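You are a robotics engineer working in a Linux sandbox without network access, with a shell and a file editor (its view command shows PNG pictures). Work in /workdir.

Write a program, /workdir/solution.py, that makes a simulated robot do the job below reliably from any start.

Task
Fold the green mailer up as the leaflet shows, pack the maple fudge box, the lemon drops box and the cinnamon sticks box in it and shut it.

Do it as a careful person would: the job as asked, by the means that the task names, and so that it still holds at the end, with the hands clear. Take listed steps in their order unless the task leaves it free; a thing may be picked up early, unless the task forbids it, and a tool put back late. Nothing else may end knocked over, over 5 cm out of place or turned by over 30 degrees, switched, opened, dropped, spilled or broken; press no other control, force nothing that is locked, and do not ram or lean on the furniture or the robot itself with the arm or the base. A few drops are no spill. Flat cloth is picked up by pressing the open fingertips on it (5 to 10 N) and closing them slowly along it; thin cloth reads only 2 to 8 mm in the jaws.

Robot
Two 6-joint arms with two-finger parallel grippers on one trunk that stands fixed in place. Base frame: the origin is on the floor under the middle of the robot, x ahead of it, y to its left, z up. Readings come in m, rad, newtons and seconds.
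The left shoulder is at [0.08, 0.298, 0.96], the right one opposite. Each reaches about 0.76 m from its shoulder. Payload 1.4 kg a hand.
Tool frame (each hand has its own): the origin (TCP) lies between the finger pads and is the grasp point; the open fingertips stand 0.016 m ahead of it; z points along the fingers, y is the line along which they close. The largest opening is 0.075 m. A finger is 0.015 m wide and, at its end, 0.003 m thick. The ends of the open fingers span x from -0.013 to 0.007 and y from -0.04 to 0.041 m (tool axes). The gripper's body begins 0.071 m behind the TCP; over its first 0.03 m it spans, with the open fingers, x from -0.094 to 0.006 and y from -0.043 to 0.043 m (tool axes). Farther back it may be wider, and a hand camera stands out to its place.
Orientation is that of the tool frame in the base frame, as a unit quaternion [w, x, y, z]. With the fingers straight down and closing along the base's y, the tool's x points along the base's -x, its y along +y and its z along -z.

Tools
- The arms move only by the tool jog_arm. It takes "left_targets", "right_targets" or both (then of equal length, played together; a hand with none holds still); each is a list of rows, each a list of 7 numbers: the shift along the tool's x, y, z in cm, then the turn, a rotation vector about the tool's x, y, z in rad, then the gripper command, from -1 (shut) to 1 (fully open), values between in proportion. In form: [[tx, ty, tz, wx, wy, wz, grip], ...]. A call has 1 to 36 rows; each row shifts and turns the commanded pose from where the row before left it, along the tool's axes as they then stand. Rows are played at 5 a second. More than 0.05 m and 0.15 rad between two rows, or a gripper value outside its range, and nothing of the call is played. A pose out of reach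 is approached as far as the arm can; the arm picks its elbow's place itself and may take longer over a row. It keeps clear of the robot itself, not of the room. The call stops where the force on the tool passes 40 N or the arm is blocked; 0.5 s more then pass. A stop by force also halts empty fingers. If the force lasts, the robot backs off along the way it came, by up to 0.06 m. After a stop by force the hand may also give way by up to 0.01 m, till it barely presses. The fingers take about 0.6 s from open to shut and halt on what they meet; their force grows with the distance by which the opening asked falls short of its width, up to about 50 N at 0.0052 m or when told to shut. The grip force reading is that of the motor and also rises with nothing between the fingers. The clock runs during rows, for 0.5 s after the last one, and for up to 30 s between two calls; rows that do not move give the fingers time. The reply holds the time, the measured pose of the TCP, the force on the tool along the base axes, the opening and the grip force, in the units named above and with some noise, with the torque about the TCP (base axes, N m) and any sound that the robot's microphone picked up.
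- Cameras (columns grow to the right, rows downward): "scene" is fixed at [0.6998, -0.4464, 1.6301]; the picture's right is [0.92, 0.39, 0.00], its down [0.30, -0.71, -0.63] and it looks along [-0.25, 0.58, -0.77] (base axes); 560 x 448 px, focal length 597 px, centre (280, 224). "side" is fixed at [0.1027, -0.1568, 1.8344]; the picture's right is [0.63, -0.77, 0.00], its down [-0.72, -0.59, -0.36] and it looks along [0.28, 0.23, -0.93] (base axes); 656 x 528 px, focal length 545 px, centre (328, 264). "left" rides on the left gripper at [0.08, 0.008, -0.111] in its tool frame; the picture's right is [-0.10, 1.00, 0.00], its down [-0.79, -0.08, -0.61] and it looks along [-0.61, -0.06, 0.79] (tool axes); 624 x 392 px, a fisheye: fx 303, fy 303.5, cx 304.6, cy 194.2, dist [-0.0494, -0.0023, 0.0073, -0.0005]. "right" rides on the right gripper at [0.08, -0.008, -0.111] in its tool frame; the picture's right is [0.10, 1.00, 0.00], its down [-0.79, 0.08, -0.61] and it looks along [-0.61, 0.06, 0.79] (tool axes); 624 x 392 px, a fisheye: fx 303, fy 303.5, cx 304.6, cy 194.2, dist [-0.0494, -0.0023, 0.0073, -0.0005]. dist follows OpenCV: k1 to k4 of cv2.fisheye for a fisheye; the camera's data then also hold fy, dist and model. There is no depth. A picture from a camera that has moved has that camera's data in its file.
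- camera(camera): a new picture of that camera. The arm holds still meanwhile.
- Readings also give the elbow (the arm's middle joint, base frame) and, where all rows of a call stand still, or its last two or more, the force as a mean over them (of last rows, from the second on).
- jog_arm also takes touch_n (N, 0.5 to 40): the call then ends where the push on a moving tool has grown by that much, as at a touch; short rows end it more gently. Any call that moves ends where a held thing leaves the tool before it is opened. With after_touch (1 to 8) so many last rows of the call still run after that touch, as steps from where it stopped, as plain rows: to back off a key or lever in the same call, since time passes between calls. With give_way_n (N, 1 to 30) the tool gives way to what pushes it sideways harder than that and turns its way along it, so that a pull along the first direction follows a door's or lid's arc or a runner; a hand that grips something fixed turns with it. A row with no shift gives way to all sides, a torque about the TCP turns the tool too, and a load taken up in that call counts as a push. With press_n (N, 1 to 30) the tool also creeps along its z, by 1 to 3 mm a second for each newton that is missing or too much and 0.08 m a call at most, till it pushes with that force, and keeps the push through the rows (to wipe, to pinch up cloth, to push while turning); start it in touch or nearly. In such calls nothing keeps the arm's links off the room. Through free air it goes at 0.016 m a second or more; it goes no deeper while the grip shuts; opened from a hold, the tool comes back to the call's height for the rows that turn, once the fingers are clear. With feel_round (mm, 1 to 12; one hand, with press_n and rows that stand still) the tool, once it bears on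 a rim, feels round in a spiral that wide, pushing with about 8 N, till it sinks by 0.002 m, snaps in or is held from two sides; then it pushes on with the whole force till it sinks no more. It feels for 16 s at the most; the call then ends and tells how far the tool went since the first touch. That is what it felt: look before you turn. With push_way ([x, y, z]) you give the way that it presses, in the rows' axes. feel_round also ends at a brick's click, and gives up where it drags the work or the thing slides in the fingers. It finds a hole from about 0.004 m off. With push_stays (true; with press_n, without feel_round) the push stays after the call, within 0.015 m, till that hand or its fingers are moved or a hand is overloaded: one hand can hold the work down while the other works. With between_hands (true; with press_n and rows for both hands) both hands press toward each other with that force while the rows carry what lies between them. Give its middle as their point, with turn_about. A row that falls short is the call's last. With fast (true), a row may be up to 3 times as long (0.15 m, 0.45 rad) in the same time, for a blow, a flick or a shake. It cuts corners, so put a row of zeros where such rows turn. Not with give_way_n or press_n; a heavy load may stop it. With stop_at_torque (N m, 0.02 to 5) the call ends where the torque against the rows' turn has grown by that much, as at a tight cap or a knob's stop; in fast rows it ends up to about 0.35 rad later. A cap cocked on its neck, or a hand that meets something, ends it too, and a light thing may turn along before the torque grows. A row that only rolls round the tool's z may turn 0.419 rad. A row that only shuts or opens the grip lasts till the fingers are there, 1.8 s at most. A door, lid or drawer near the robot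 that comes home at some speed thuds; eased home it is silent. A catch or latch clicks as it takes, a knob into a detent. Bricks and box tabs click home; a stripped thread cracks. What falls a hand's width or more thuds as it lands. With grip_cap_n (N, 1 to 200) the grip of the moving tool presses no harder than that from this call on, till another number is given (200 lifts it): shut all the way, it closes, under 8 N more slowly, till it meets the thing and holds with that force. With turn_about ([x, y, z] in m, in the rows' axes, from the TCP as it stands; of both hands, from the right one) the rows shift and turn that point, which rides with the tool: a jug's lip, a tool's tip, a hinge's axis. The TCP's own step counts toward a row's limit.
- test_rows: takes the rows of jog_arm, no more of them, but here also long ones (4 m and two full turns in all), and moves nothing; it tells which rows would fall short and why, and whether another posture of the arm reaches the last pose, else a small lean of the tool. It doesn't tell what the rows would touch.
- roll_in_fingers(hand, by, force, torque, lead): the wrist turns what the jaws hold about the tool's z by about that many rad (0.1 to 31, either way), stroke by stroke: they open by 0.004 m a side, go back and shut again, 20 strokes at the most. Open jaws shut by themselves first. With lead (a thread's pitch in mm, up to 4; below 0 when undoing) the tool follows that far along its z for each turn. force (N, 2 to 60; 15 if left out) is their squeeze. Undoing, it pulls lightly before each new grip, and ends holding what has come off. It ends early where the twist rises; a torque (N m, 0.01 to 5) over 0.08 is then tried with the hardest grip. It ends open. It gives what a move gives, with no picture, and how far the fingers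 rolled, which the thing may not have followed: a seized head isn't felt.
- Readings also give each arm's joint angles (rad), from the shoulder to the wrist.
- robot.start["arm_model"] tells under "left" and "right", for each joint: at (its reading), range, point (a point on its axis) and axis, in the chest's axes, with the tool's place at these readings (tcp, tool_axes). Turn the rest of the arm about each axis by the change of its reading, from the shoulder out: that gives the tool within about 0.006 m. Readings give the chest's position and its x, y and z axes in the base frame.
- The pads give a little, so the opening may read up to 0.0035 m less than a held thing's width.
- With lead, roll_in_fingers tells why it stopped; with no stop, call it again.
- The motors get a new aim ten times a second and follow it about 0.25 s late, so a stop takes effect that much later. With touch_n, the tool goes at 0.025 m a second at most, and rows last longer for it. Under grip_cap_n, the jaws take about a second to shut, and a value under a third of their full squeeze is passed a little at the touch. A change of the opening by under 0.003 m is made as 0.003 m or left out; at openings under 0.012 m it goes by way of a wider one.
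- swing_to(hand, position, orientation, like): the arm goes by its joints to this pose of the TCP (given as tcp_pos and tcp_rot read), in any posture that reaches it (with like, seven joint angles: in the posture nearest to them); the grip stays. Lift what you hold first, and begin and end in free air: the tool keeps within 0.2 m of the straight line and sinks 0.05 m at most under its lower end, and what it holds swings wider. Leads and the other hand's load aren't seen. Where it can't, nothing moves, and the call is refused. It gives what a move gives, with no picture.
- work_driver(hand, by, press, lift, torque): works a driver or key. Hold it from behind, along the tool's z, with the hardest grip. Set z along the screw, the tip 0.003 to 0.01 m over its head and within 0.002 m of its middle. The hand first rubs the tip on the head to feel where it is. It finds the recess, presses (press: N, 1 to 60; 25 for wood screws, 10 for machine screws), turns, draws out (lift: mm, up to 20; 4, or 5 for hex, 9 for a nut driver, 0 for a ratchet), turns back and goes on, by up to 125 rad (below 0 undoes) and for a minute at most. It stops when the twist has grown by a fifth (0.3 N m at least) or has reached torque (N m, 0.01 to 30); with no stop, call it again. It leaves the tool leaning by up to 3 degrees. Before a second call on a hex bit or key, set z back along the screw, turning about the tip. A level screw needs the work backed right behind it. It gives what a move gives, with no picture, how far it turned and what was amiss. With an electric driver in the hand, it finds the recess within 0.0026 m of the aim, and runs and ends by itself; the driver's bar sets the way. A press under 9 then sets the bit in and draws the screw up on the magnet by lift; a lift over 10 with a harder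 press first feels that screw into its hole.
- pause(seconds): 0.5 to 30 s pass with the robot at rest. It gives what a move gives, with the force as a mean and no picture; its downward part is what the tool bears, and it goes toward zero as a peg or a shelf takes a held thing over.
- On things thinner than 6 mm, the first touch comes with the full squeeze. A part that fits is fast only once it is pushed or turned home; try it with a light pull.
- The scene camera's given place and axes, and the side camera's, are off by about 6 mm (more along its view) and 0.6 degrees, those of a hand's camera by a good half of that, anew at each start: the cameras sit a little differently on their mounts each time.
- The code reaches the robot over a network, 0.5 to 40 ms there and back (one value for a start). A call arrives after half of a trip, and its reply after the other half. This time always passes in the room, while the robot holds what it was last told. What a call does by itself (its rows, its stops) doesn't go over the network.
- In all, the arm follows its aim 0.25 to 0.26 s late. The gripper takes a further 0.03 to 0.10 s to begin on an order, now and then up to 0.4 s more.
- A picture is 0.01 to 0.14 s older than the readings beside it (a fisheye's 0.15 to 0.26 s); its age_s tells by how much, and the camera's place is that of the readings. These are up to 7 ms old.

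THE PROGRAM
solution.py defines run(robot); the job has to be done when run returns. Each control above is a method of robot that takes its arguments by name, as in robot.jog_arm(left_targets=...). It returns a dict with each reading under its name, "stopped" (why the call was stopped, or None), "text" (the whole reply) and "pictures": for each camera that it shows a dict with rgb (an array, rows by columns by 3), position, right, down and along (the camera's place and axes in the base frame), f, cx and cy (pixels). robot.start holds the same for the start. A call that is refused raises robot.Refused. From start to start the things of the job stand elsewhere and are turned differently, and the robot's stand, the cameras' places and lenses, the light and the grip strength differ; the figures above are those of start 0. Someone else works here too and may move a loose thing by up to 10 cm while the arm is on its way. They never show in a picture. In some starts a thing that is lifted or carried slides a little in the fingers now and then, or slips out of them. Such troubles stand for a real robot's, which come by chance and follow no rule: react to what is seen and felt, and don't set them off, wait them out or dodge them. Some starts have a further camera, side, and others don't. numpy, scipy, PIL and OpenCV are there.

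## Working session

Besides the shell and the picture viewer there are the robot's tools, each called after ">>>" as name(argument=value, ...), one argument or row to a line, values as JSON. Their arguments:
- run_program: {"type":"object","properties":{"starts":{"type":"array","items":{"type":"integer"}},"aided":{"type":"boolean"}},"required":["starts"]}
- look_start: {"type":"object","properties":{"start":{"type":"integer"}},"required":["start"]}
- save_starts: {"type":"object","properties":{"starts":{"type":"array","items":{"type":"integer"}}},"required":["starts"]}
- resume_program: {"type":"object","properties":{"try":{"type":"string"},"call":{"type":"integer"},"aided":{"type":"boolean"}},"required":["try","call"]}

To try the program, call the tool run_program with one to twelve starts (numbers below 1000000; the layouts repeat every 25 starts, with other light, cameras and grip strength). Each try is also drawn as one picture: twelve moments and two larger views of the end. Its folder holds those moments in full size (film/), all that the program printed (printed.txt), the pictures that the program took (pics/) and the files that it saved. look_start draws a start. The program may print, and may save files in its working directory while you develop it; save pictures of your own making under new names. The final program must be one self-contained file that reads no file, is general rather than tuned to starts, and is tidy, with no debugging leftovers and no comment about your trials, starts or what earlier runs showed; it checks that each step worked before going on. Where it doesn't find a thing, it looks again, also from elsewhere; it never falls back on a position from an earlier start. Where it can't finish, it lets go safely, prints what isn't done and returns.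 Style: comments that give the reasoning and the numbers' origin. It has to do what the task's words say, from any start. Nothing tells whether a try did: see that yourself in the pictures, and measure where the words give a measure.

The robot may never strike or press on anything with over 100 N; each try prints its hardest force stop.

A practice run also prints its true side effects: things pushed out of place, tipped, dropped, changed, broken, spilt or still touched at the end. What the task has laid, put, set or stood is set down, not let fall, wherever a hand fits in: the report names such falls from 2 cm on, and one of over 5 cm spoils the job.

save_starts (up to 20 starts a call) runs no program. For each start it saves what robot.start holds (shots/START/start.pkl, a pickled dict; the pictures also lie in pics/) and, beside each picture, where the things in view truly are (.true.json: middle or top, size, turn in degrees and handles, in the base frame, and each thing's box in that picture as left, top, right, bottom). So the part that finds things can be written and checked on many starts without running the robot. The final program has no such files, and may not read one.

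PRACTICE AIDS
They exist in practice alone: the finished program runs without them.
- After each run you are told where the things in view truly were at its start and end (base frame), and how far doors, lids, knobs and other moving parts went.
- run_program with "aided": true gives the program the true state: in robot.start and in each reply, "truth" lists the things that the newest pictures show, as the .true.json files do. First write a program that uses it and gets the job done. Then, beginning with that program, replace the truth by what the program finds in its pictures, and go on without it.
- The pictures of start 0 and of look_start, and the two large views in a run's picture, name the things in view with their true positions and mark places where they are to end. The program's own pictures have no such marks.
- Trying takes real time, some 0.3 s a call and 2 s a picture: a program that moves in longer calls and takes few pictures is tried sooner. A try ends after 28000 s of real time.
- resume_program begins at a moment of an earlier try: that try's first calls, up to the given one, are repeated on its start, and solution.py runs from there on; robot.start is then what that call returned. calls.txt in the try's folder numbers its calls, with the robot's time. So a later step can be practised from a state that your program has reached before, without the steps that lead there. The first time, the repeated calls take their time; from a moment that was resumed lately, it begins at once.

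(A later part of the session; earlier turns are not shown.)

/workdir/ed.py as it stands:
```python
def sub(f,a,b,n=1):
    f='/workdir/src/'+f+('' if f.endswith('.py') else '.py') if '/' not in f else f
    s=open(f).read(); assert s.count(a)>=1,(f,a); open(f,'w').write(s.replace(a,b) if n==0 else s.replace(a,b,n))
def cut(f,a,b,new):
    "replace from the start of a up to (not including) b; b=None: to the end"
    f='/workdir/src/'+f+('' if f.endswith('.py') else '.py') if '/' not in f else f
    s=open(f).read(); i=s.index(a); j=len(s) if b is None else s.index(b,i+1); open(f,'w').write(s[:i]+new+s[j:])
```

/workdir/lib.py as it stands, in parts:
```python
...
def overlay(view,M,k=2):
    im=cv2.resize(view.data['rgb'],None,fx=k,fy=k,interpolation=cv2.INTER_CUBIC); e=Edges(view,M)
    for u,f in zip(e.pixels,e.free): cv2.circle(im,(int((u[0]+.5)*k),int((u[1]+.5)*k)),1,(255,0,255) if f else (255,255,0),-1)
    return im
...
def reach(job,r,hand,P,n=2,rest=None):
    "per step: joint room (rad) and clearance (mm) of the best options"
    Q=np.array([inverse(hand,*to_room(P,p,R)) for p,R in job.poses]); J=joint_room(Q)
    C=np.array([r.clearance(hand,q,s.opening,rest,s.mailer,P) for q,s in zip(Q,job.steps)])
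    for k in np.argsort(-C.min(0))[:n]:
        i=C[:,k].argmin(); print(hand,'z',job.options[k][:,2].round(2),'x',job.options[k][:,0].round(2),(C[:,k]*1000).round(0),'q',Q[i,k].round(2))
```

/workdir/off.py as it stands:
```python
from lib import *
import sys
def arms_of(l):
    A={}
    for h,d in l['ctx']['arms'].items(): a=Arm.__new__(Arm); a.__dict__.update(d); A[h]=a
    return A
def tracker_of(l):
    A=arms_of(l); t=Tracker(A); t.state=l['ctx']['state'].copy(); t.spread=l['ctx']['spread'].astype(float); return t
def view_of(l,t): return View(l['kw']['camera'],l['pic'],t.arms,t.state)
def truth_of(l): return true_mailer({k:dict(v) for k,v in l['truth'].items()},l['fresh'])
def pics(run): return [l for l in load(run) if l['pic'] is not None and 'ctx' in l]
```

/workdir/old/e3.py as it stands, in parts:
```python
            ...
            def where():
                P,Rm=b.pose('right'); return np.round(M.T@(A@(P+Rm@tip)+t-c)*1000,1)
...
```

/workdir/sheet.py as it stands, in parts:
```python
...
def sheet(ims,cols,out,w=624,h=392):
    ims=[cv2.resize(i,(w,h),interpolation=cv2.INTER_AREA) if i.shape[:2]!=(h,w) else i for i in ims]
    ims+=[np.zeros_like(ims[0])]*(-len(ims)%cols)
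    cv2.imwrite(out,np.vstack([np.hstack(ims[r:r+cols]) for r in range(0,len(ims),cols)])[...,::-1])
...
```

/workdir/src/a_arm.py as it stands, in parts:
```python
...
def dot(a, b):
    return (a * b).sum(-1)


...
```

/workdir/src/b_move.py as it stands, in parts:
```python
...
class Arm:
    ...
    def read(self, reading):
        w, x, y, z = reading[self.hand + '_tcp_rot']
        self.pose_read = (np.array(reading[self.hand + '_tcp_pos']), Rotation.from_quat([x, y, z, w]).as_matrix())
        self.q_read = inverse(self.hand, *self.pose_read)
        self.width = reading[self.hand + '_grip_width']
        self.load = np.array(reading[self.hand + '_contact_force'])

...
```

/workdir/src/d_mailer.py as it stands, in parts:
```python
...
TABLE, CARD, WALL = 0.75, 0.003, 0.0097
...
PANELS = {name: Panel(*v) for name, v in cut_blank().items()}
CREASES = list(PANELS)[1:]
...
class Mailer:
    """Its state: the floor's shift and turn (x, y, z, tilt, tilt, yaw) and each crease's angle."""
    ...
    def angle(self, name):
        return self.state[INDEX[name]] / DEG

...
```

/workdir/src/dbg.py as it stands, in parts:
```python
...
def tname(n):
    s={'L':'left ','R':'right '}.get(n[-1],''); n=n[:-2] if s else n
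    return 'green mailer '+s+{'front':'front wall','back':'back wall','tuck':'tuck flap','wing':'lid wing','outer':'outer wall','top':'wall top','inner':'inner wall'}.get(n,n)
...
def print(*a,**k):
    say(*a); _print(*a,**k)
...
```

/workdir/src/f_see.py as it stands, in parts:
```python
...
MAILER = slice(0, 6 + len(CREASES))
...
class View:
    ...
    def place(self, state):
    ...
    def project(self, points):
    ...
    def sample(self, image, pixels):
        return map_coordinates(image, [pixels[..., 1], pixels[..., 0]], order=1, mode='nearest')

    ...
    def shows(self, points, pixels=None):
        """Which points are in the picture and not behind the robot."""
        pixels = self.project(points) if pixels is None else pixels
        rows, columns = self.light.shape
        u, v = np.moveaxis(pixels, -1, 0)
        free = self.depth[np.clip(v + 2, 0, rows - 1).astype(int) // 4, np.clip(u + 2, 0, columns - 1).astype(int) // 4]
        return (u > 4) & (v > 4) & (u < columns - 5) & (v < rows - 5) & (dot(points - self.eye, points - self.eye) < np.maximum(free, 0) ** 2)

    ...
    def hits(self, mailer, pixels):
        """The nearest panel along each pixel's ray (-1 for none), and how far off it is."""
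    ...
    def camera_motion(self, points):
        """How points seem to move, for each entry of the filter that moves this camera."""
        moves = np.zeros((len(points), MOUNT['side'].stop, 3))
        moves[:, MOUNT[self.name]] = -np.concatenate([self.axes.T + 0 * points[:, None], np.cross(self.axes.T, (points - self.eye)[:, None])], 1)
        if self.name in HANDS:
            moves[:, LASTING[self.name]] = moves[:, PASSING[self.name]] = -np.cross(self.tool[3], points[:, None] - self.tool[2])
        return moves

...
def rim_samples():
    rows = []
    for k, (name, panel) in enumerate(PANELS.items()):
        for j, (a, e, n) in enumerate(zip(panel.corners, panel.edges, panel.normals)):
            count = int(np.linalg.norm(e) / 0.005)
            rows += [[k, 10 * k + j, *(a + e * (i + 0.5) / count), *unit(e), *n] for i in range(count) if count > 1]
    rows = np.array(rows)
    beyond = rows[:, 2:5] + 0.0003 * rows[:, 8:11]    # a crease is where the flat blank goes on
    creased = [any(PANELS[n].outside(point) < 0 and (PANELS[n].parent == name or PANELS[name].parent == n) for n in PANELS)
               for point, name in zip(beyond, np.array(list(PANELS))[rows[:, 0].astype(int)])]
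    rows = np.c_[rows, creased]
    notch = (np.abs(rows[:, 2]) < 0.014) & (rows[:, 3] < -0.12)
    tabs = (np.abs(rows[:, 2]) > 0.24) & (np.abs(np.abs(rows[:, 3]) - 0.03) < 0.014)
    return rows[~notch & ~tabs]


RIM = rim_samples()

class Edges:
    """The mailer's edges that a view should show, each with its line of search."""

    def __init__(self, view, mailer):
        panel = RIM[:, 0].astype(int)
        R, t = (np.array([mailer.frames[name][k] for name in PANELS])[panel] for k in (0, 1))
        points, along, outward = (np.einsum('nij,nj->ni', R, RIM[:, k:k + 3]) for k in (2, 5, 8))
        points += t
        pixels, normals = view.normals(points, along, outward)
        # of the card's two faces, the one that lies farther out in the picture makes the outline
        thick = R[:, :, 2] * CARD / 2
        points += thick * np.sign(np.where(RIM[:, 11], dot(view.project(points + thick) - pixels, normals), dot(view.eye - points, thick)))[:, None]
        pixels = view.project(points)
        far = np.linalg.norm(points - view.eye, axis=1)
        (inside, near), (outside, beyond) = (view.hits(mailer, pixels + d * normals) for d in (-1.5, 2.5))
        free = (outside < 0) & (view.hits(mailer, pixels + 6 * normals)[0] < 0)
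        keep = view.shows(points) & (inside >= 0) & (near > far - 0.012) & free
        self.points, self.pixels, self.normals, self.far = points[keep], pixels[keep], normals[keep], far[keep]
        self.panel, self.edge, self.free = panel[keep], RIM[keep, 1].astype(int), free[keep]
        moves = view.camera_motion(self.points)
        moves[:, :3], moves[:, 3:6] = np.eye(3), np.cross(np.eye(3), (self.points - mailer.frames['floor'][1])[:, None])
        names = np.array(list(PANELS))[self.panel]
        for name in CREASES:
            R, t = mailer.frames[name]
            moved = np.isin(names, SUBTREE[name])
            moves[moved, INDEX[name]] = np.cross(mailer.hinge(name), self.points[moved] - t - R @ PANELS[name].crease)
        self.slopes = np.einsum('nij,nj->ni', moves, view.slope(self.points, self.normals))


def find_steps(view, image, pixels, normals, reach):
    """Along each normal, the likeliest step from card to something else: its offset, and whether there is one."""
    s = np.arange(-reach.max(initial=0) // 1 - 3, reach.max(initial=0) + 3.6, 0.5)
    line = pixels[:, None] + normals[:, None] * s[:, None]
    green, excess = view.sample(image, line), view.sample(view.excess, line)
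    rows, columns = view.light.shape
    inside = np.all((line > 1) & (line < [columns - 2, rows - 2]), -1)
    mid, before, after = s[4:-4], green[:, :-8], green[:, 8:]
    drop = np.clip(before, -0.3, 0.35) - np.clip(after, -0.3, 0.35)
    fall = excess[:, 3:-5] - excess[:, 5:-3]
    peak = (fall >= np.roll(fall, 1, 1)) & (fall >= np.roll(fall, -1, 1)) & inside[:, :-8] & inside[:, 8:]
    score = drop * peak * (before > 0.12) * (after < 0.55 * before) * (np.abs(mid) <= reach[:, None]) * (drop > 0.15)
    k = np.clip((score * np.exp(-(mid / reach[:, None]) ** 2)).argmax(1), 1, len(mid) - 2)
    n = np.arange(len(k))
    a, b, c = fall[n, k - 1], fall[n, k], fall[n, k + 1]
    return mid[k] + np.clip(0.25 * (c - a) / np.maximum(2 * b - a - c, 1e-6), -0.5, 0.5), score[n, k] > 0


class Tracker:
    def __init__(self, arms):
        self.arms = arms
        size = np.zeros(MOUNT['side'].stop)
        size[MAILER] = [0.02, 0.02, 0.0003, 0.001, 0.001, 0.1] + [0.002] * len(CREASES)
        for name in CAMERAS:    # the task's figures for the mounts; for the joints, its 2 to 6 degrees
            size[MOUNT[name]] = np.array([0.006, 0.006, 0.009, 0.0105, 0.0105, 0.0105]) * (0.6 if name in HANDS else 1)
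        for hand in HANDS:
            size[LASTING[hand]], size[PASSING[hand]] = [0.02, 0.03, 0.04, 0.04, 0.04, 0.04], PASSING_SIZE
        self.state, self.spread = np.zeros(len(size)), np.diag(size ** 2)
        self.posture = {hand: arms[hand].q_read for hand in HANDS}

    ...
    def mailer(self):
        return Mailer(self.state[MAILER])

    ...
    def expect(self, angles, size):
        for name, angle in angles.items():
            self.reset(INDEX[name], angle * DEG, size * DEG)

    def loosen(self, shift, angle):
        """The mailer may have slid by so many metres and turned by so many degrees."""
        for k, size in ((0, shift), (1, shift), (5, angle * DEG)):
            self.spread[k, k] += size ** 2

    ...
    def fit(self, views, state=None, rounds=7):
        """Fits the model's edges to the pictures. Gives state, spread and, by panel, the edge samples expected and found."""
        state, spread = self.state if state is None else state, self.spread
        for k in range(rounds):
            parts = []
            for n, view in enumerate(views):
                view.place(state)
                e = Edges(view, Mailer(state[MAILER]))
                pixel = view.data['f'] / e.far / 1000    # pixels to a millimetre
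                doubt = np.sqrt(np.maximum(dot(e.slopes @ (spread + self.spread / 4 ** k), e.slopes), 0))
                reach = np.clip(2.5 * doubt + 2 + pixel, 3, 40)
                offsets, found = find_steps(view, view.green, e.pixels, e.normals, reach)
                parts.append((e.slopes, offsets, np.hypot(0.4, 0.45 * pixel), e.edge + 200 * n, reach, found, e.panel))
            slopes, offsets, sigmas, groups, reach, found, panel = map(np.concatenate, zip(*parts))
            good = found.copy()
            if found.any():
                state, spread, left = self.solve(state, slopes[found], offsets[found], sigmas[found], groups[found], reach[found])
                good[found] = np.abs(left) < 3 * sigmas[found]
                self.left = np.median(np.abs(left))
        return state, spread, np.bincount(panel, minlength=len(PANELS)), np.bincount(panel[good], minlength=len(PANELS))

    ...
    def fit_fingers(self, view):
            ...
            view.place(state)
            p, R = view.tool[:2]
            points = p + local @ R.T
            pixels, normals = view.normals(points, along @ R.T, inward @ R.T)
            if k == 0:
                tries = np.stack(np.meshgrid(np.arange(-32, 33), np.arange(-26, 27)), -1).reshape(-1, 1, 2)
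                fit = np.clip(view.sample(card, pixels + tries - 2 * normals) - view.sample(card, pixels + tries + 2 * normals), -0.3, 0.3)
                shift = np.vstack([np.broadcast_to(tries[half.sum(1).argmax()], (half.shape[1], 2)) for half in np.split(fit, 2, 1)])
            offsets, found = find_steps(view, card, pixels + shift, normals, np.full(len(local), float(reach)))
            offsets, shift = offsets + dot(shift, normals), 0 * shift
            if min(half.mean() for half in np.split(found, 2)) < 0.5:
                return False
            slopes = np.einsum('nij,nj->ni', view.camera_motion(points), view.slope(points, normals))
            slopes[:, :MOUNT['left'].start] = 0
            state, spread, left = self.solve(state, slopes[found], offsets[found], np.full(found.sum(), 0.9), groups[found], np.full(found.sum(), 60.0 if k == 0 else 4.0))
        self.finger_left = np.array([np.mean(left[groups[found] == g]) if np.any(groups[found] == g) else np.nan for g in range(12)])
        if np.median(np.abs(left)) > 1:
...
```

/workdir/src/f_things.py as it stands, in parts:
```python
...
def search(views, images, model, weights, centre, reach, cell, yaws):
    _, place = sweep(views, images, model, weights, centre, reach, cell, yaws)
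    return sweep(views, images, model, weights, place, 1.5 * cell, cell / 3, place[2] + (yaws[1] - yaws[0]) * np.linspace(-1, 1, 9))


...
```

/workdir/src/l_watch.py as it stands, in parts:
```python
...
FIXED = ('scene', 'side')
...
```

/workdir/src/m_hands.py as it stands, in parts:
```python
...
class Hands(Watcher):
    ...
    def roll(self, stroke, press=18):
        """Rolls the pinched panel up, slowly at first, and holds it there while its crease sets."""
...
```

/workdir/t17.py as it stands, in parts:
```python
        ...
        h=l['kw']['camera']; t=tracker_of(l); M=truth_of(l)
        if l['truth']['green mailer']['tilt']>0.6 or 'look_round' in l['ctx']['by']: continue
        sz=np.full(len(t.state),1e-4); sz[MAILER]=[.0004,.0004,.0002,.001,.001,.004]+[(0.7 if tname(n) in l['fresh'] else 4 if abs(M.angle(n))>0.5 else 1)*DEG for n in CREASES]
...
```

View /workdir/v/s.png

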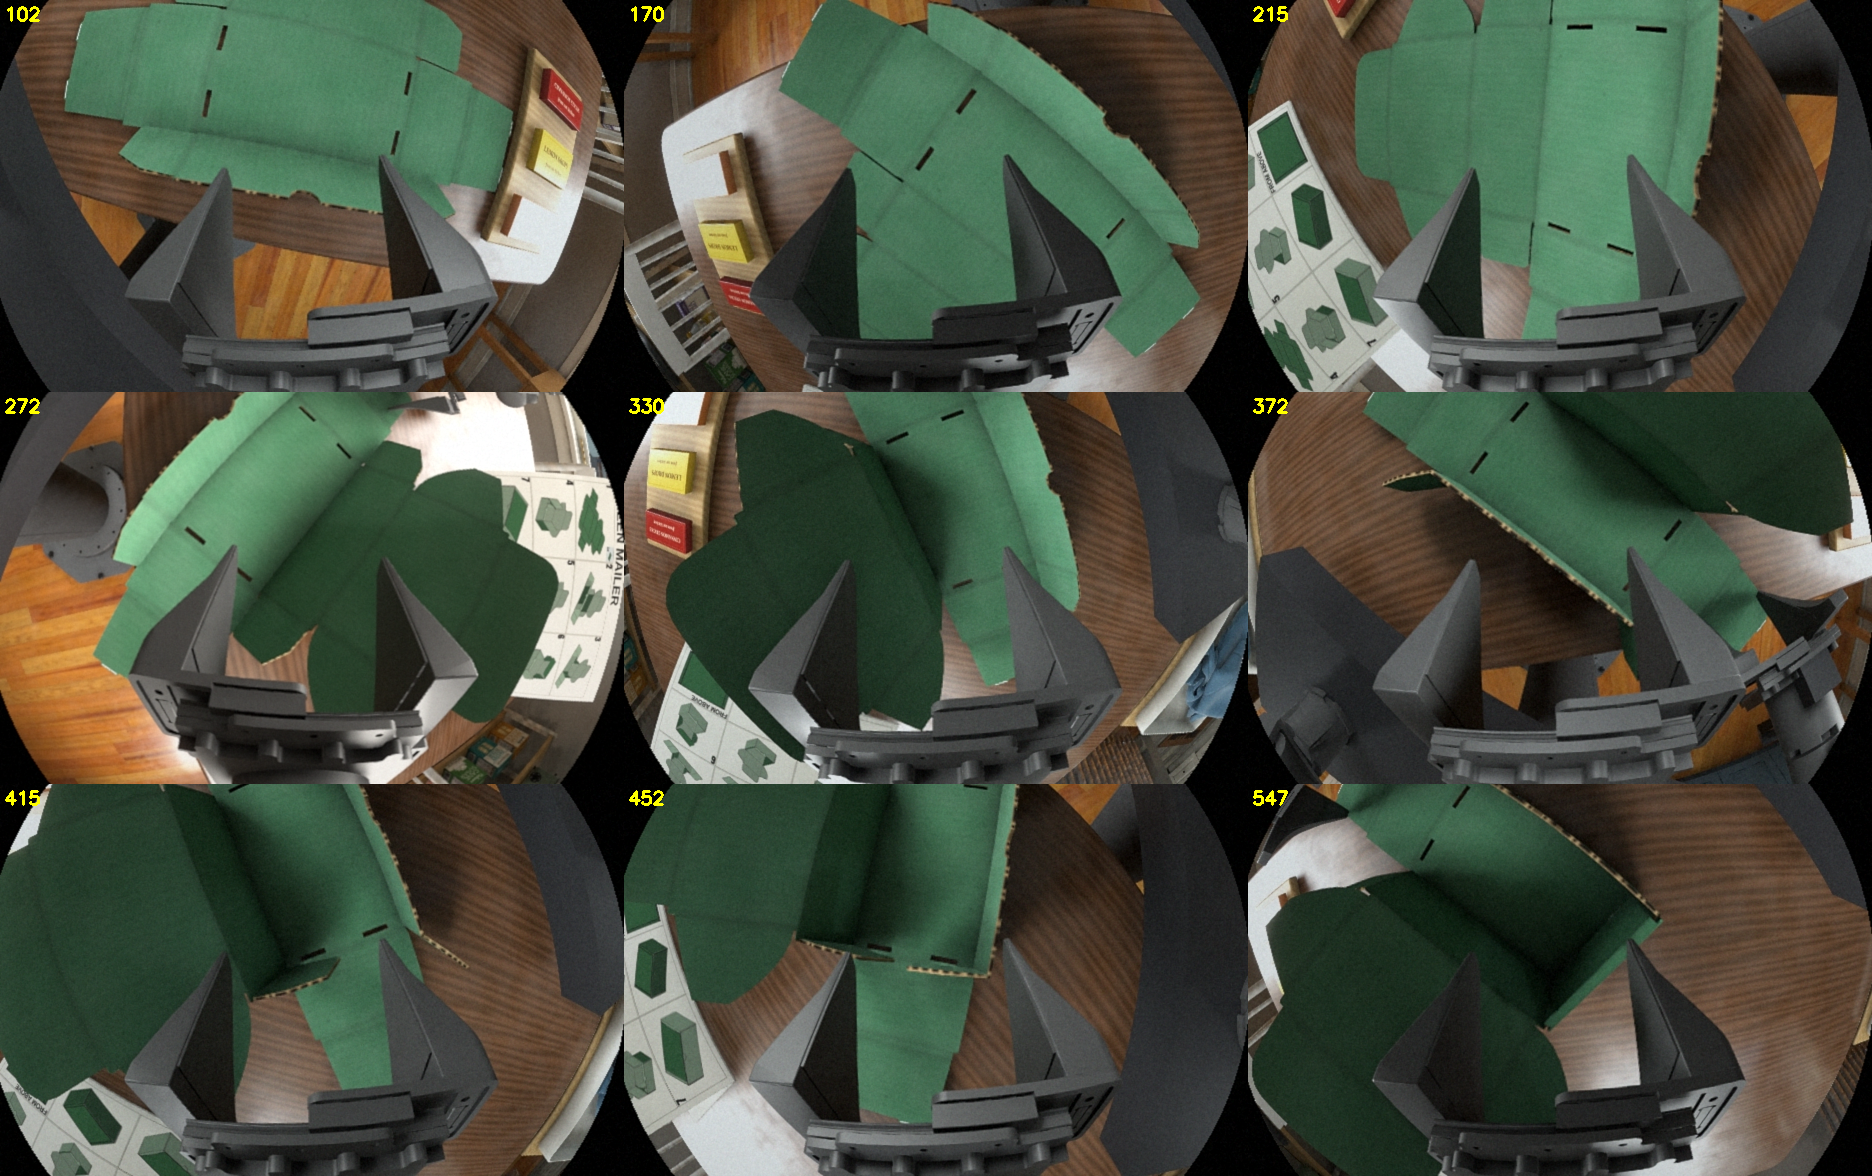

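```bash
cd /workdir && python - <<'E'
from ed import *
f='src/f_see.py'
cut(f,"class Edges:","        moves = view.camera_motion(self.points)",'''class Edges:
    """The mailer's edges that a view should show, each with its line of search.

    Against the room the card's green ends. Against other card, a cut edge that faces
    the camera is a brown line, and any other edge is a step in brightness.
    """

    def __init__(self, view, mailer):
        panel = RIM[:, 0].astype(int)
        R, t = (np.array([mailer.frames[name][k] for name in PANELS])[panel] for k in (0, 1))
        middle, along, outward = (np.einsum('nij,nj->ni', R, RIM[:, k:k + 3]) for k in (2, 5, 8))
        middle += t
        thick, crease = R[:, :, 2] * CARD / 2, RIM[:, 11] > 0
        thick *= np.sign(dot(view.eye - middle, thick))[:, None]    # to the face that shows
        pixels, normals = view.normals(middle, along, outward)
        width = 2 * dot(pixels - view.project(middle + thick), normals)
        far = np.linalg.norm(middle - view.eye, axis=1)
        half = np.abs(width) / 2
        (inside, near), (outside, beyond), (farther, _) = (view.hits(mailer, pixels + d[:, None] * normals) for d in (-half - 1.5, half + 2.5, half + 6))
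        own, free = near < far + 0.012, (outside < 0) & (farther < 0)
        line = ~crease & (width > 0.8) & (outside >= 0)
        step = ~line & own & (outside >= 0) & (beyond > far + 0.012)
        keep = view.shows(middle) & (inside >= 0) & (np.minimum(near, beyond) > far - 0.012) & (free | line | step)
        points = middle + thick * np.where(line, 0, np.where(crease | ~own, -np.sign(width) * np.where(crease, 1, -1), 1))[:, None]
        self.points, self.normals, self.far, self.width = points[keep], normals[keep], far[keep], width[keep]
        self.pixels, self.panel, self.edge, self.kind = view.project(self.points), panel[keep], RIM[keep, 1].astype(int), (line + 2 * step)[keep]
''')
cut(f,"def find_steps(view","class Tracker:",'''    def find(self, view, reach):
        """Each edge's offset along its normal, and whether it was found."""
        offsets, found = np.zeros(len(reach)), np.zeros(len(reach), bool)
        for kind, response in enumerate((green_ends, brown_line, light_step)):
            k = self.kind == kind
            offsets[k], found[k] = likeliest(view, self.pixels[k], self.normals[k], reach[k], functools.partial(response, view, self.width[k, None]))
        return offsets, found


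def likeliest(view, pixels, normals, reach, response):
    """Searches along each normal for a peak of a response, the nearer the better."""
    s = np.arange(-reach.max(initial=0) // 1 - 1, reach.max(initial=0) + 1.6, 0.5)

    def profile(image, shift):
        return view.sample(image, pixels[:, None] + normals[:, None] * (s + shift)[..., None])
    strength, sharp = response(profile)
    line, (rows, columns) = pixels[:, None] + normals[:, None] * s[:, None], view.light.shape
    peak = (sharp >= np.roll(sharp, 1, 1)) & (sharp >= np.roll(sharp, -1, 1)) & np.all((line > 3) & (line < [columns - 4, rows - 4]), -1)
    score = strength * peak * (np.abs(s) <= reach[:, None])
    k = np.clip((score * np.exp(-(s / reach[:, None]) ** 2)).argmax(1), 1, len(s) - 2)
    n = np.arange(len(k))
    a, b, c = sharp[n, k - 1], sharp[n, k], sharp[n, k + 1]
    return s[k] + np.clip(0.25 * (c - a) / np.maximum(2 * b - a - c, 1e-6), -0.5, 0.5), score[n, k] > 0


def green_ends(view, _, profile, green=None):
    before, after = (profile(view.green if green is None else green, shift) for shift in (-2, 2))
    drop = np.clip(before, -0.3, 0.35) - np.clip(after, -0.3, 0.35)
    return drop * (before > 0.12) * (after < 0.55 * before) * (drop > 0.15), profile(view.excess, -0.5) - profile(view.excess, 0.5)


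def brown_line(view, width, profile):
    left, right = (profile(view.green, side * (width / 2 + 2)) for side in (-1, 1))
    line = (profile(view.green, -width / 4) + profile(view.green, width / 4)) / 2
    dip = np.minimum(left, right) - line
    return np.minimum(dip, 0.3) * (dip > 0.07) * (np.minimum(left, right) > 0.12), left + right - 2 * line


def light_step(view, _, profile):
    before, inner, outer, after = (np.log(profile(view.light, shift) + 10) for shift in (-2, -0.5, 0.5, 2))
    step, green = np.abs(before - after), np.minimum(profile(view.green, -2), profile(view.green, 2))
    return np.minimum(step, 0.5) * (step > 0.1) * (green > 0.12), np.abs(inner - outer)


''')
sub(f,"[0.002] * len(CREASES)","[0.002] * len(CREASES)")
sub(f,"offsets, found = find_steps(view, view.green, e.pixels, e.normals, reach)","offsets, found = e.find(view, reach)")
sub(f,"offsets, found = find_steps(view, card, pixels + shift, normals, np.full(len(local), float(reach)))","offsets, found = likeliest(view, pixels + shift, normals, np.full(len(local), float(reach)), functools.partial(green_ends, view, 0, green=card))")
s=open(f).read(); s=s.replace("normals))\n\n\n    def find(","normals))\n\n    def find("); open(f,'w').write(s)
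sub('lib.py',"for u,f in zip(e.pixels,e.free): cv2.circle(im,(int((u[0]+.5)*k),int((u[1]+.5)*k)),1,(255,0,255) if f else (255,255,0),-1)","o,fd=e.find(view,np.full(len(e.far),3.0))\n    for u,f,g in zip(e.pixels,e.kind,fd): cv2.circle(im,(int((u[0]+.5)*k),int((u[1]+.5)*k)),1 if g else 2,[(255,0,255),(255,255,0),(0,255,255)][f] if g else (255,0,0),-1)")
E
sed -n '/^def cut/,$p' ed.py
cat > t2.py <<'E'
from off import *
import collections
P=[l for l in pics(sys.argv[1]) if l['ctx']['info'] and 'result' in l['ctx']['info']]; S=collections.defaultdict(list); ims=[]
for l in P:
    t=tracker_of(l); M=truth_of(l); h=l['kw']['camera']
    if l['truth']['green mailer']['tilt']>1: continue
    for n in CREASES: t.expect({n:M.angle(n)},1 if tname(n) in l['fresh'] else 3)
    t.loosen(.005,1); v=view_of(l,t); t0=time.time(); st,sp,e,f=t.fit([v]); dt=time.time()-t0; v.place(st); m=Mailer(st[MAILER]); E=Edges(v,m); o,fd=E.find(v,np.full(len(E.far),3.0))
    for k in range(3): S[h if h in FIXED else 'hand',k]+=list(np.where(fd,o,np.nan)[E.kind==k])
    if l['n'] in map(int,sys.argv[2:]): ims.append(overlay(v,m,2))
for k,o in sorted(S.items()): o=np.array(o); print(k,len(o),'found',np.isfinite(o).mean().round(2),'med',np.nanmedian(o).round(2),'mad',np.nanmedian(np.abs(o-np.nanmedian(o))).round(2))
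print(dt); sheet(ims,2,'v/s.png',936,588)
E
python t2.py 58 415 452 372 547
```

```text
def cut(f,a,b,new):
    "replace from the start of a up to (not including) b; b=None: to the end"
    f='/workdir/src/'+f+('' if f.endswith('.py') else '.py') if '/' not in f else f
    s=open(f).read(); i=s.index(a); j=len(s) if b is None else s.index(b,i+1); open(f,'w').write(s[:i]+new+s[j:])Traceback (most recent call last):
  File "<stdin>", line 79, in <module>
  File "/workdir/ed.py", line 3, in sub
    s=open(f).read(); assert s.count(a)>=1,(f,a); open(f,'w').write(s.replace(a,b) if n==0 else s.replace(a,b,n))
      ~~~~^^^
FileNotFoundError: [Errno 2] No such file or directory: '/workdir/src/lib.py'
Traceback (most recent call last):
  File "/workdir/t2.py", line 10, in <module>
    if l['n'] in map(int,sys.argv[2:]): ims.append(overlay(v,m,2))
                                                   ~~~~~~~^^^^^^^
  File "/workdir/lib.py", line 7, in overlay
    for u,f in zip(e.pixels,e.free): cv2.circle(im,(int((u[0]+.5)*k),int((u[1]+.5)*k)),1,(255,0,255) if f else (255,255,0),-1)
                            ^^^^^^
AttributeError: 'Edges' object has no attribute 'free'
```

View /workdir/v/s.png

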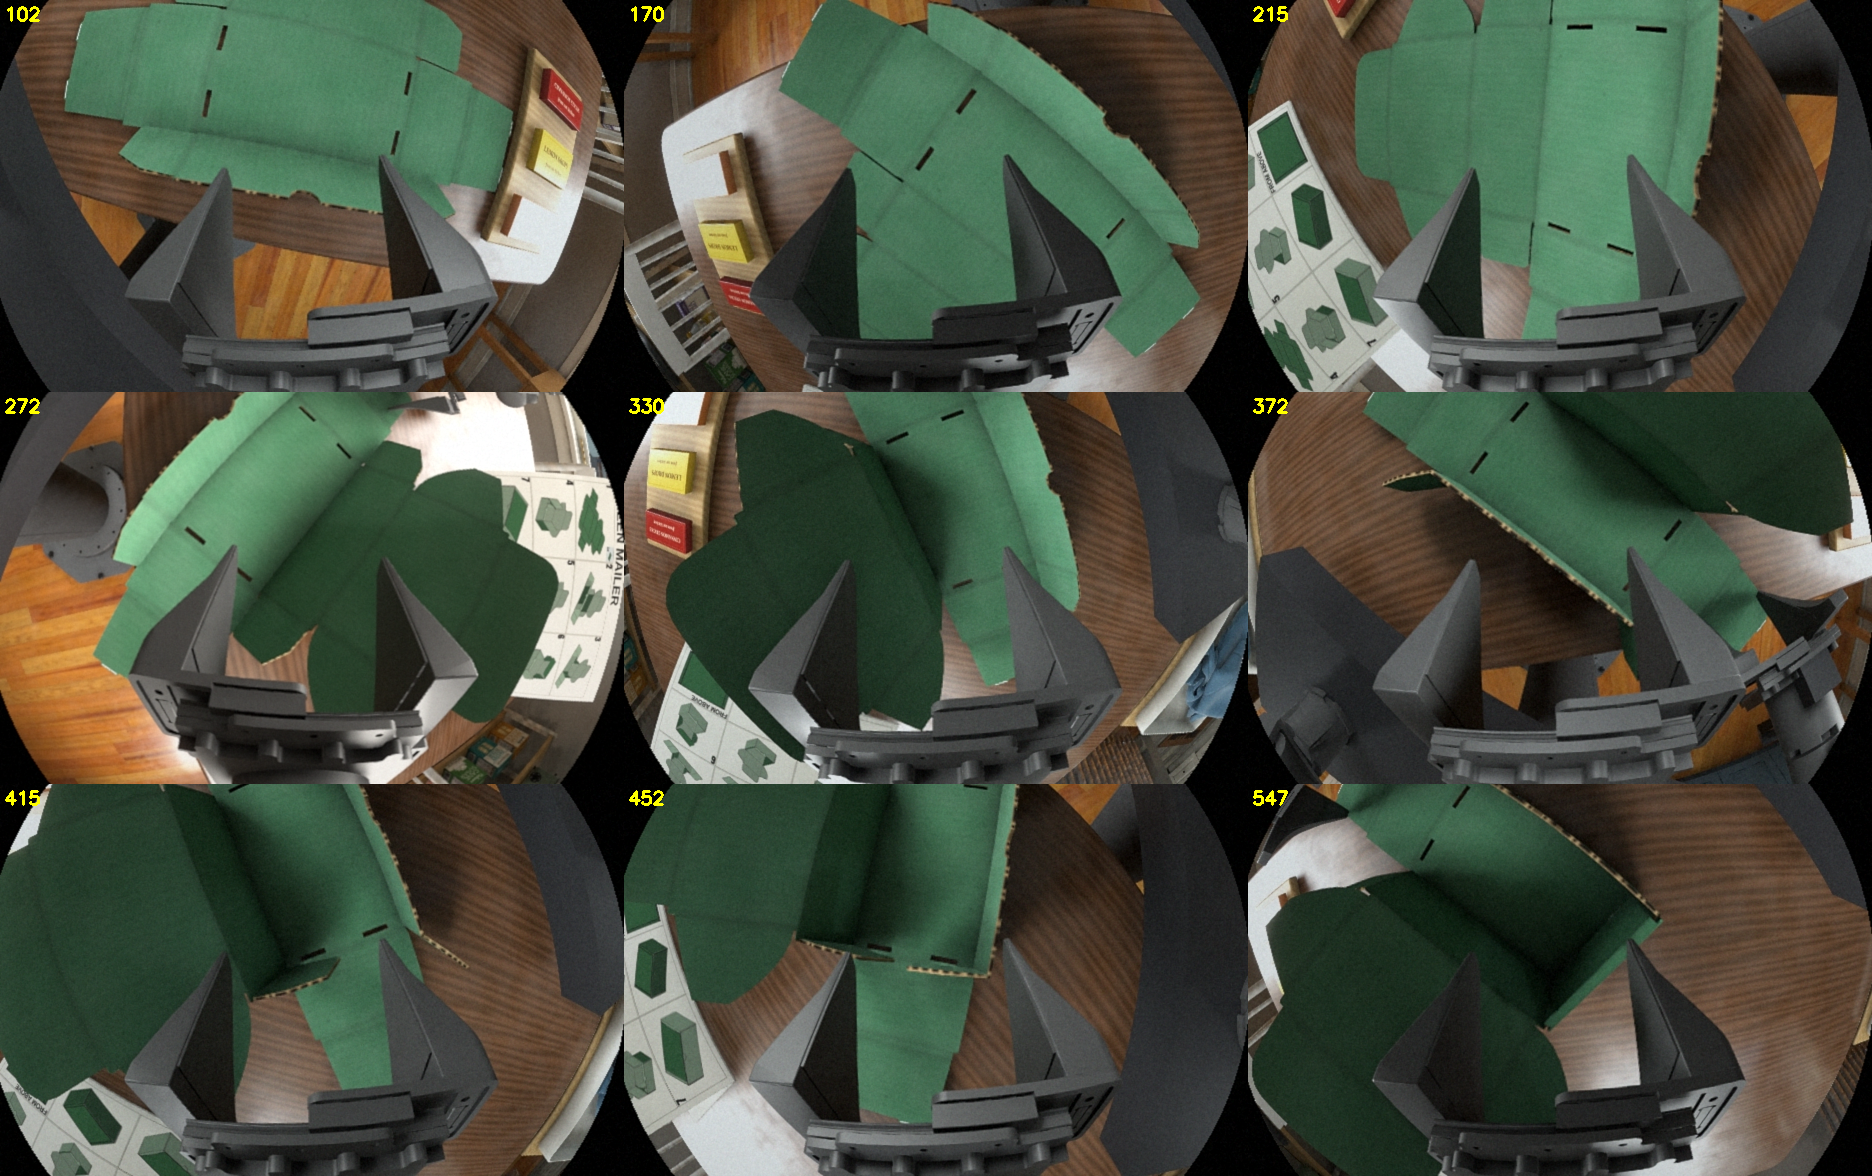

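```bash
cd /workdir && python - <<'E'
from ed import *
f='src/f_see.py'
sub(f,"np.where(crease | ~own, -np.sign(width) * np.where(crease, 1, -1), 1))[:, None]","np.where(crease, -np.sign(width), 1))[:, None]    # where the green ends")
sub('./lib.py',"for u,f in zip(e.pixels,e.free): cv2.circle(im,(int((u[0]+.5)*k),int((u[1]+.5)*k)),1,(255,0,255) if f else (255,255,0),-1)","o,fd=e.find(view,np.full(len(e.far),3.0))\n    for u,f,g in zip(e.pixels,e.kind,fd): cv2.circle(im,(int((u[0]+.5)*k),int((u[1]+.5)*k)),2 if g else 3,[(255,0,255),(255,255,0),(0,255,255)][f] if g else (255,0,0),-1)")
E
python t2.py 58 415 452 372 547
```

```text
('hand', 0) 3711 found 0.92 med -0.02 mad 0.23
('hand', 1) 541 found 0.49 med 0.11 mad 0.38
('hand', 2) 274 found 0.65 med -0.03 mad 0.52
('scene', 0) 2907 found 0.94 med 0.01 mad 0.1
('scene', 1) 331 found 0.82 med -0.05 mad 0.18
('scene', 2) 211 found 0.76 med -0.01 mad 0.42
('side', 0) 3356 found 0.92 med -0.03 mad 0.16
('side', 1) 95 found 0.76 med -0.25 mad 0.31
('side', 2) 669 found 0.92 med 0.01 mad 0.23
0.2282545566558838
```

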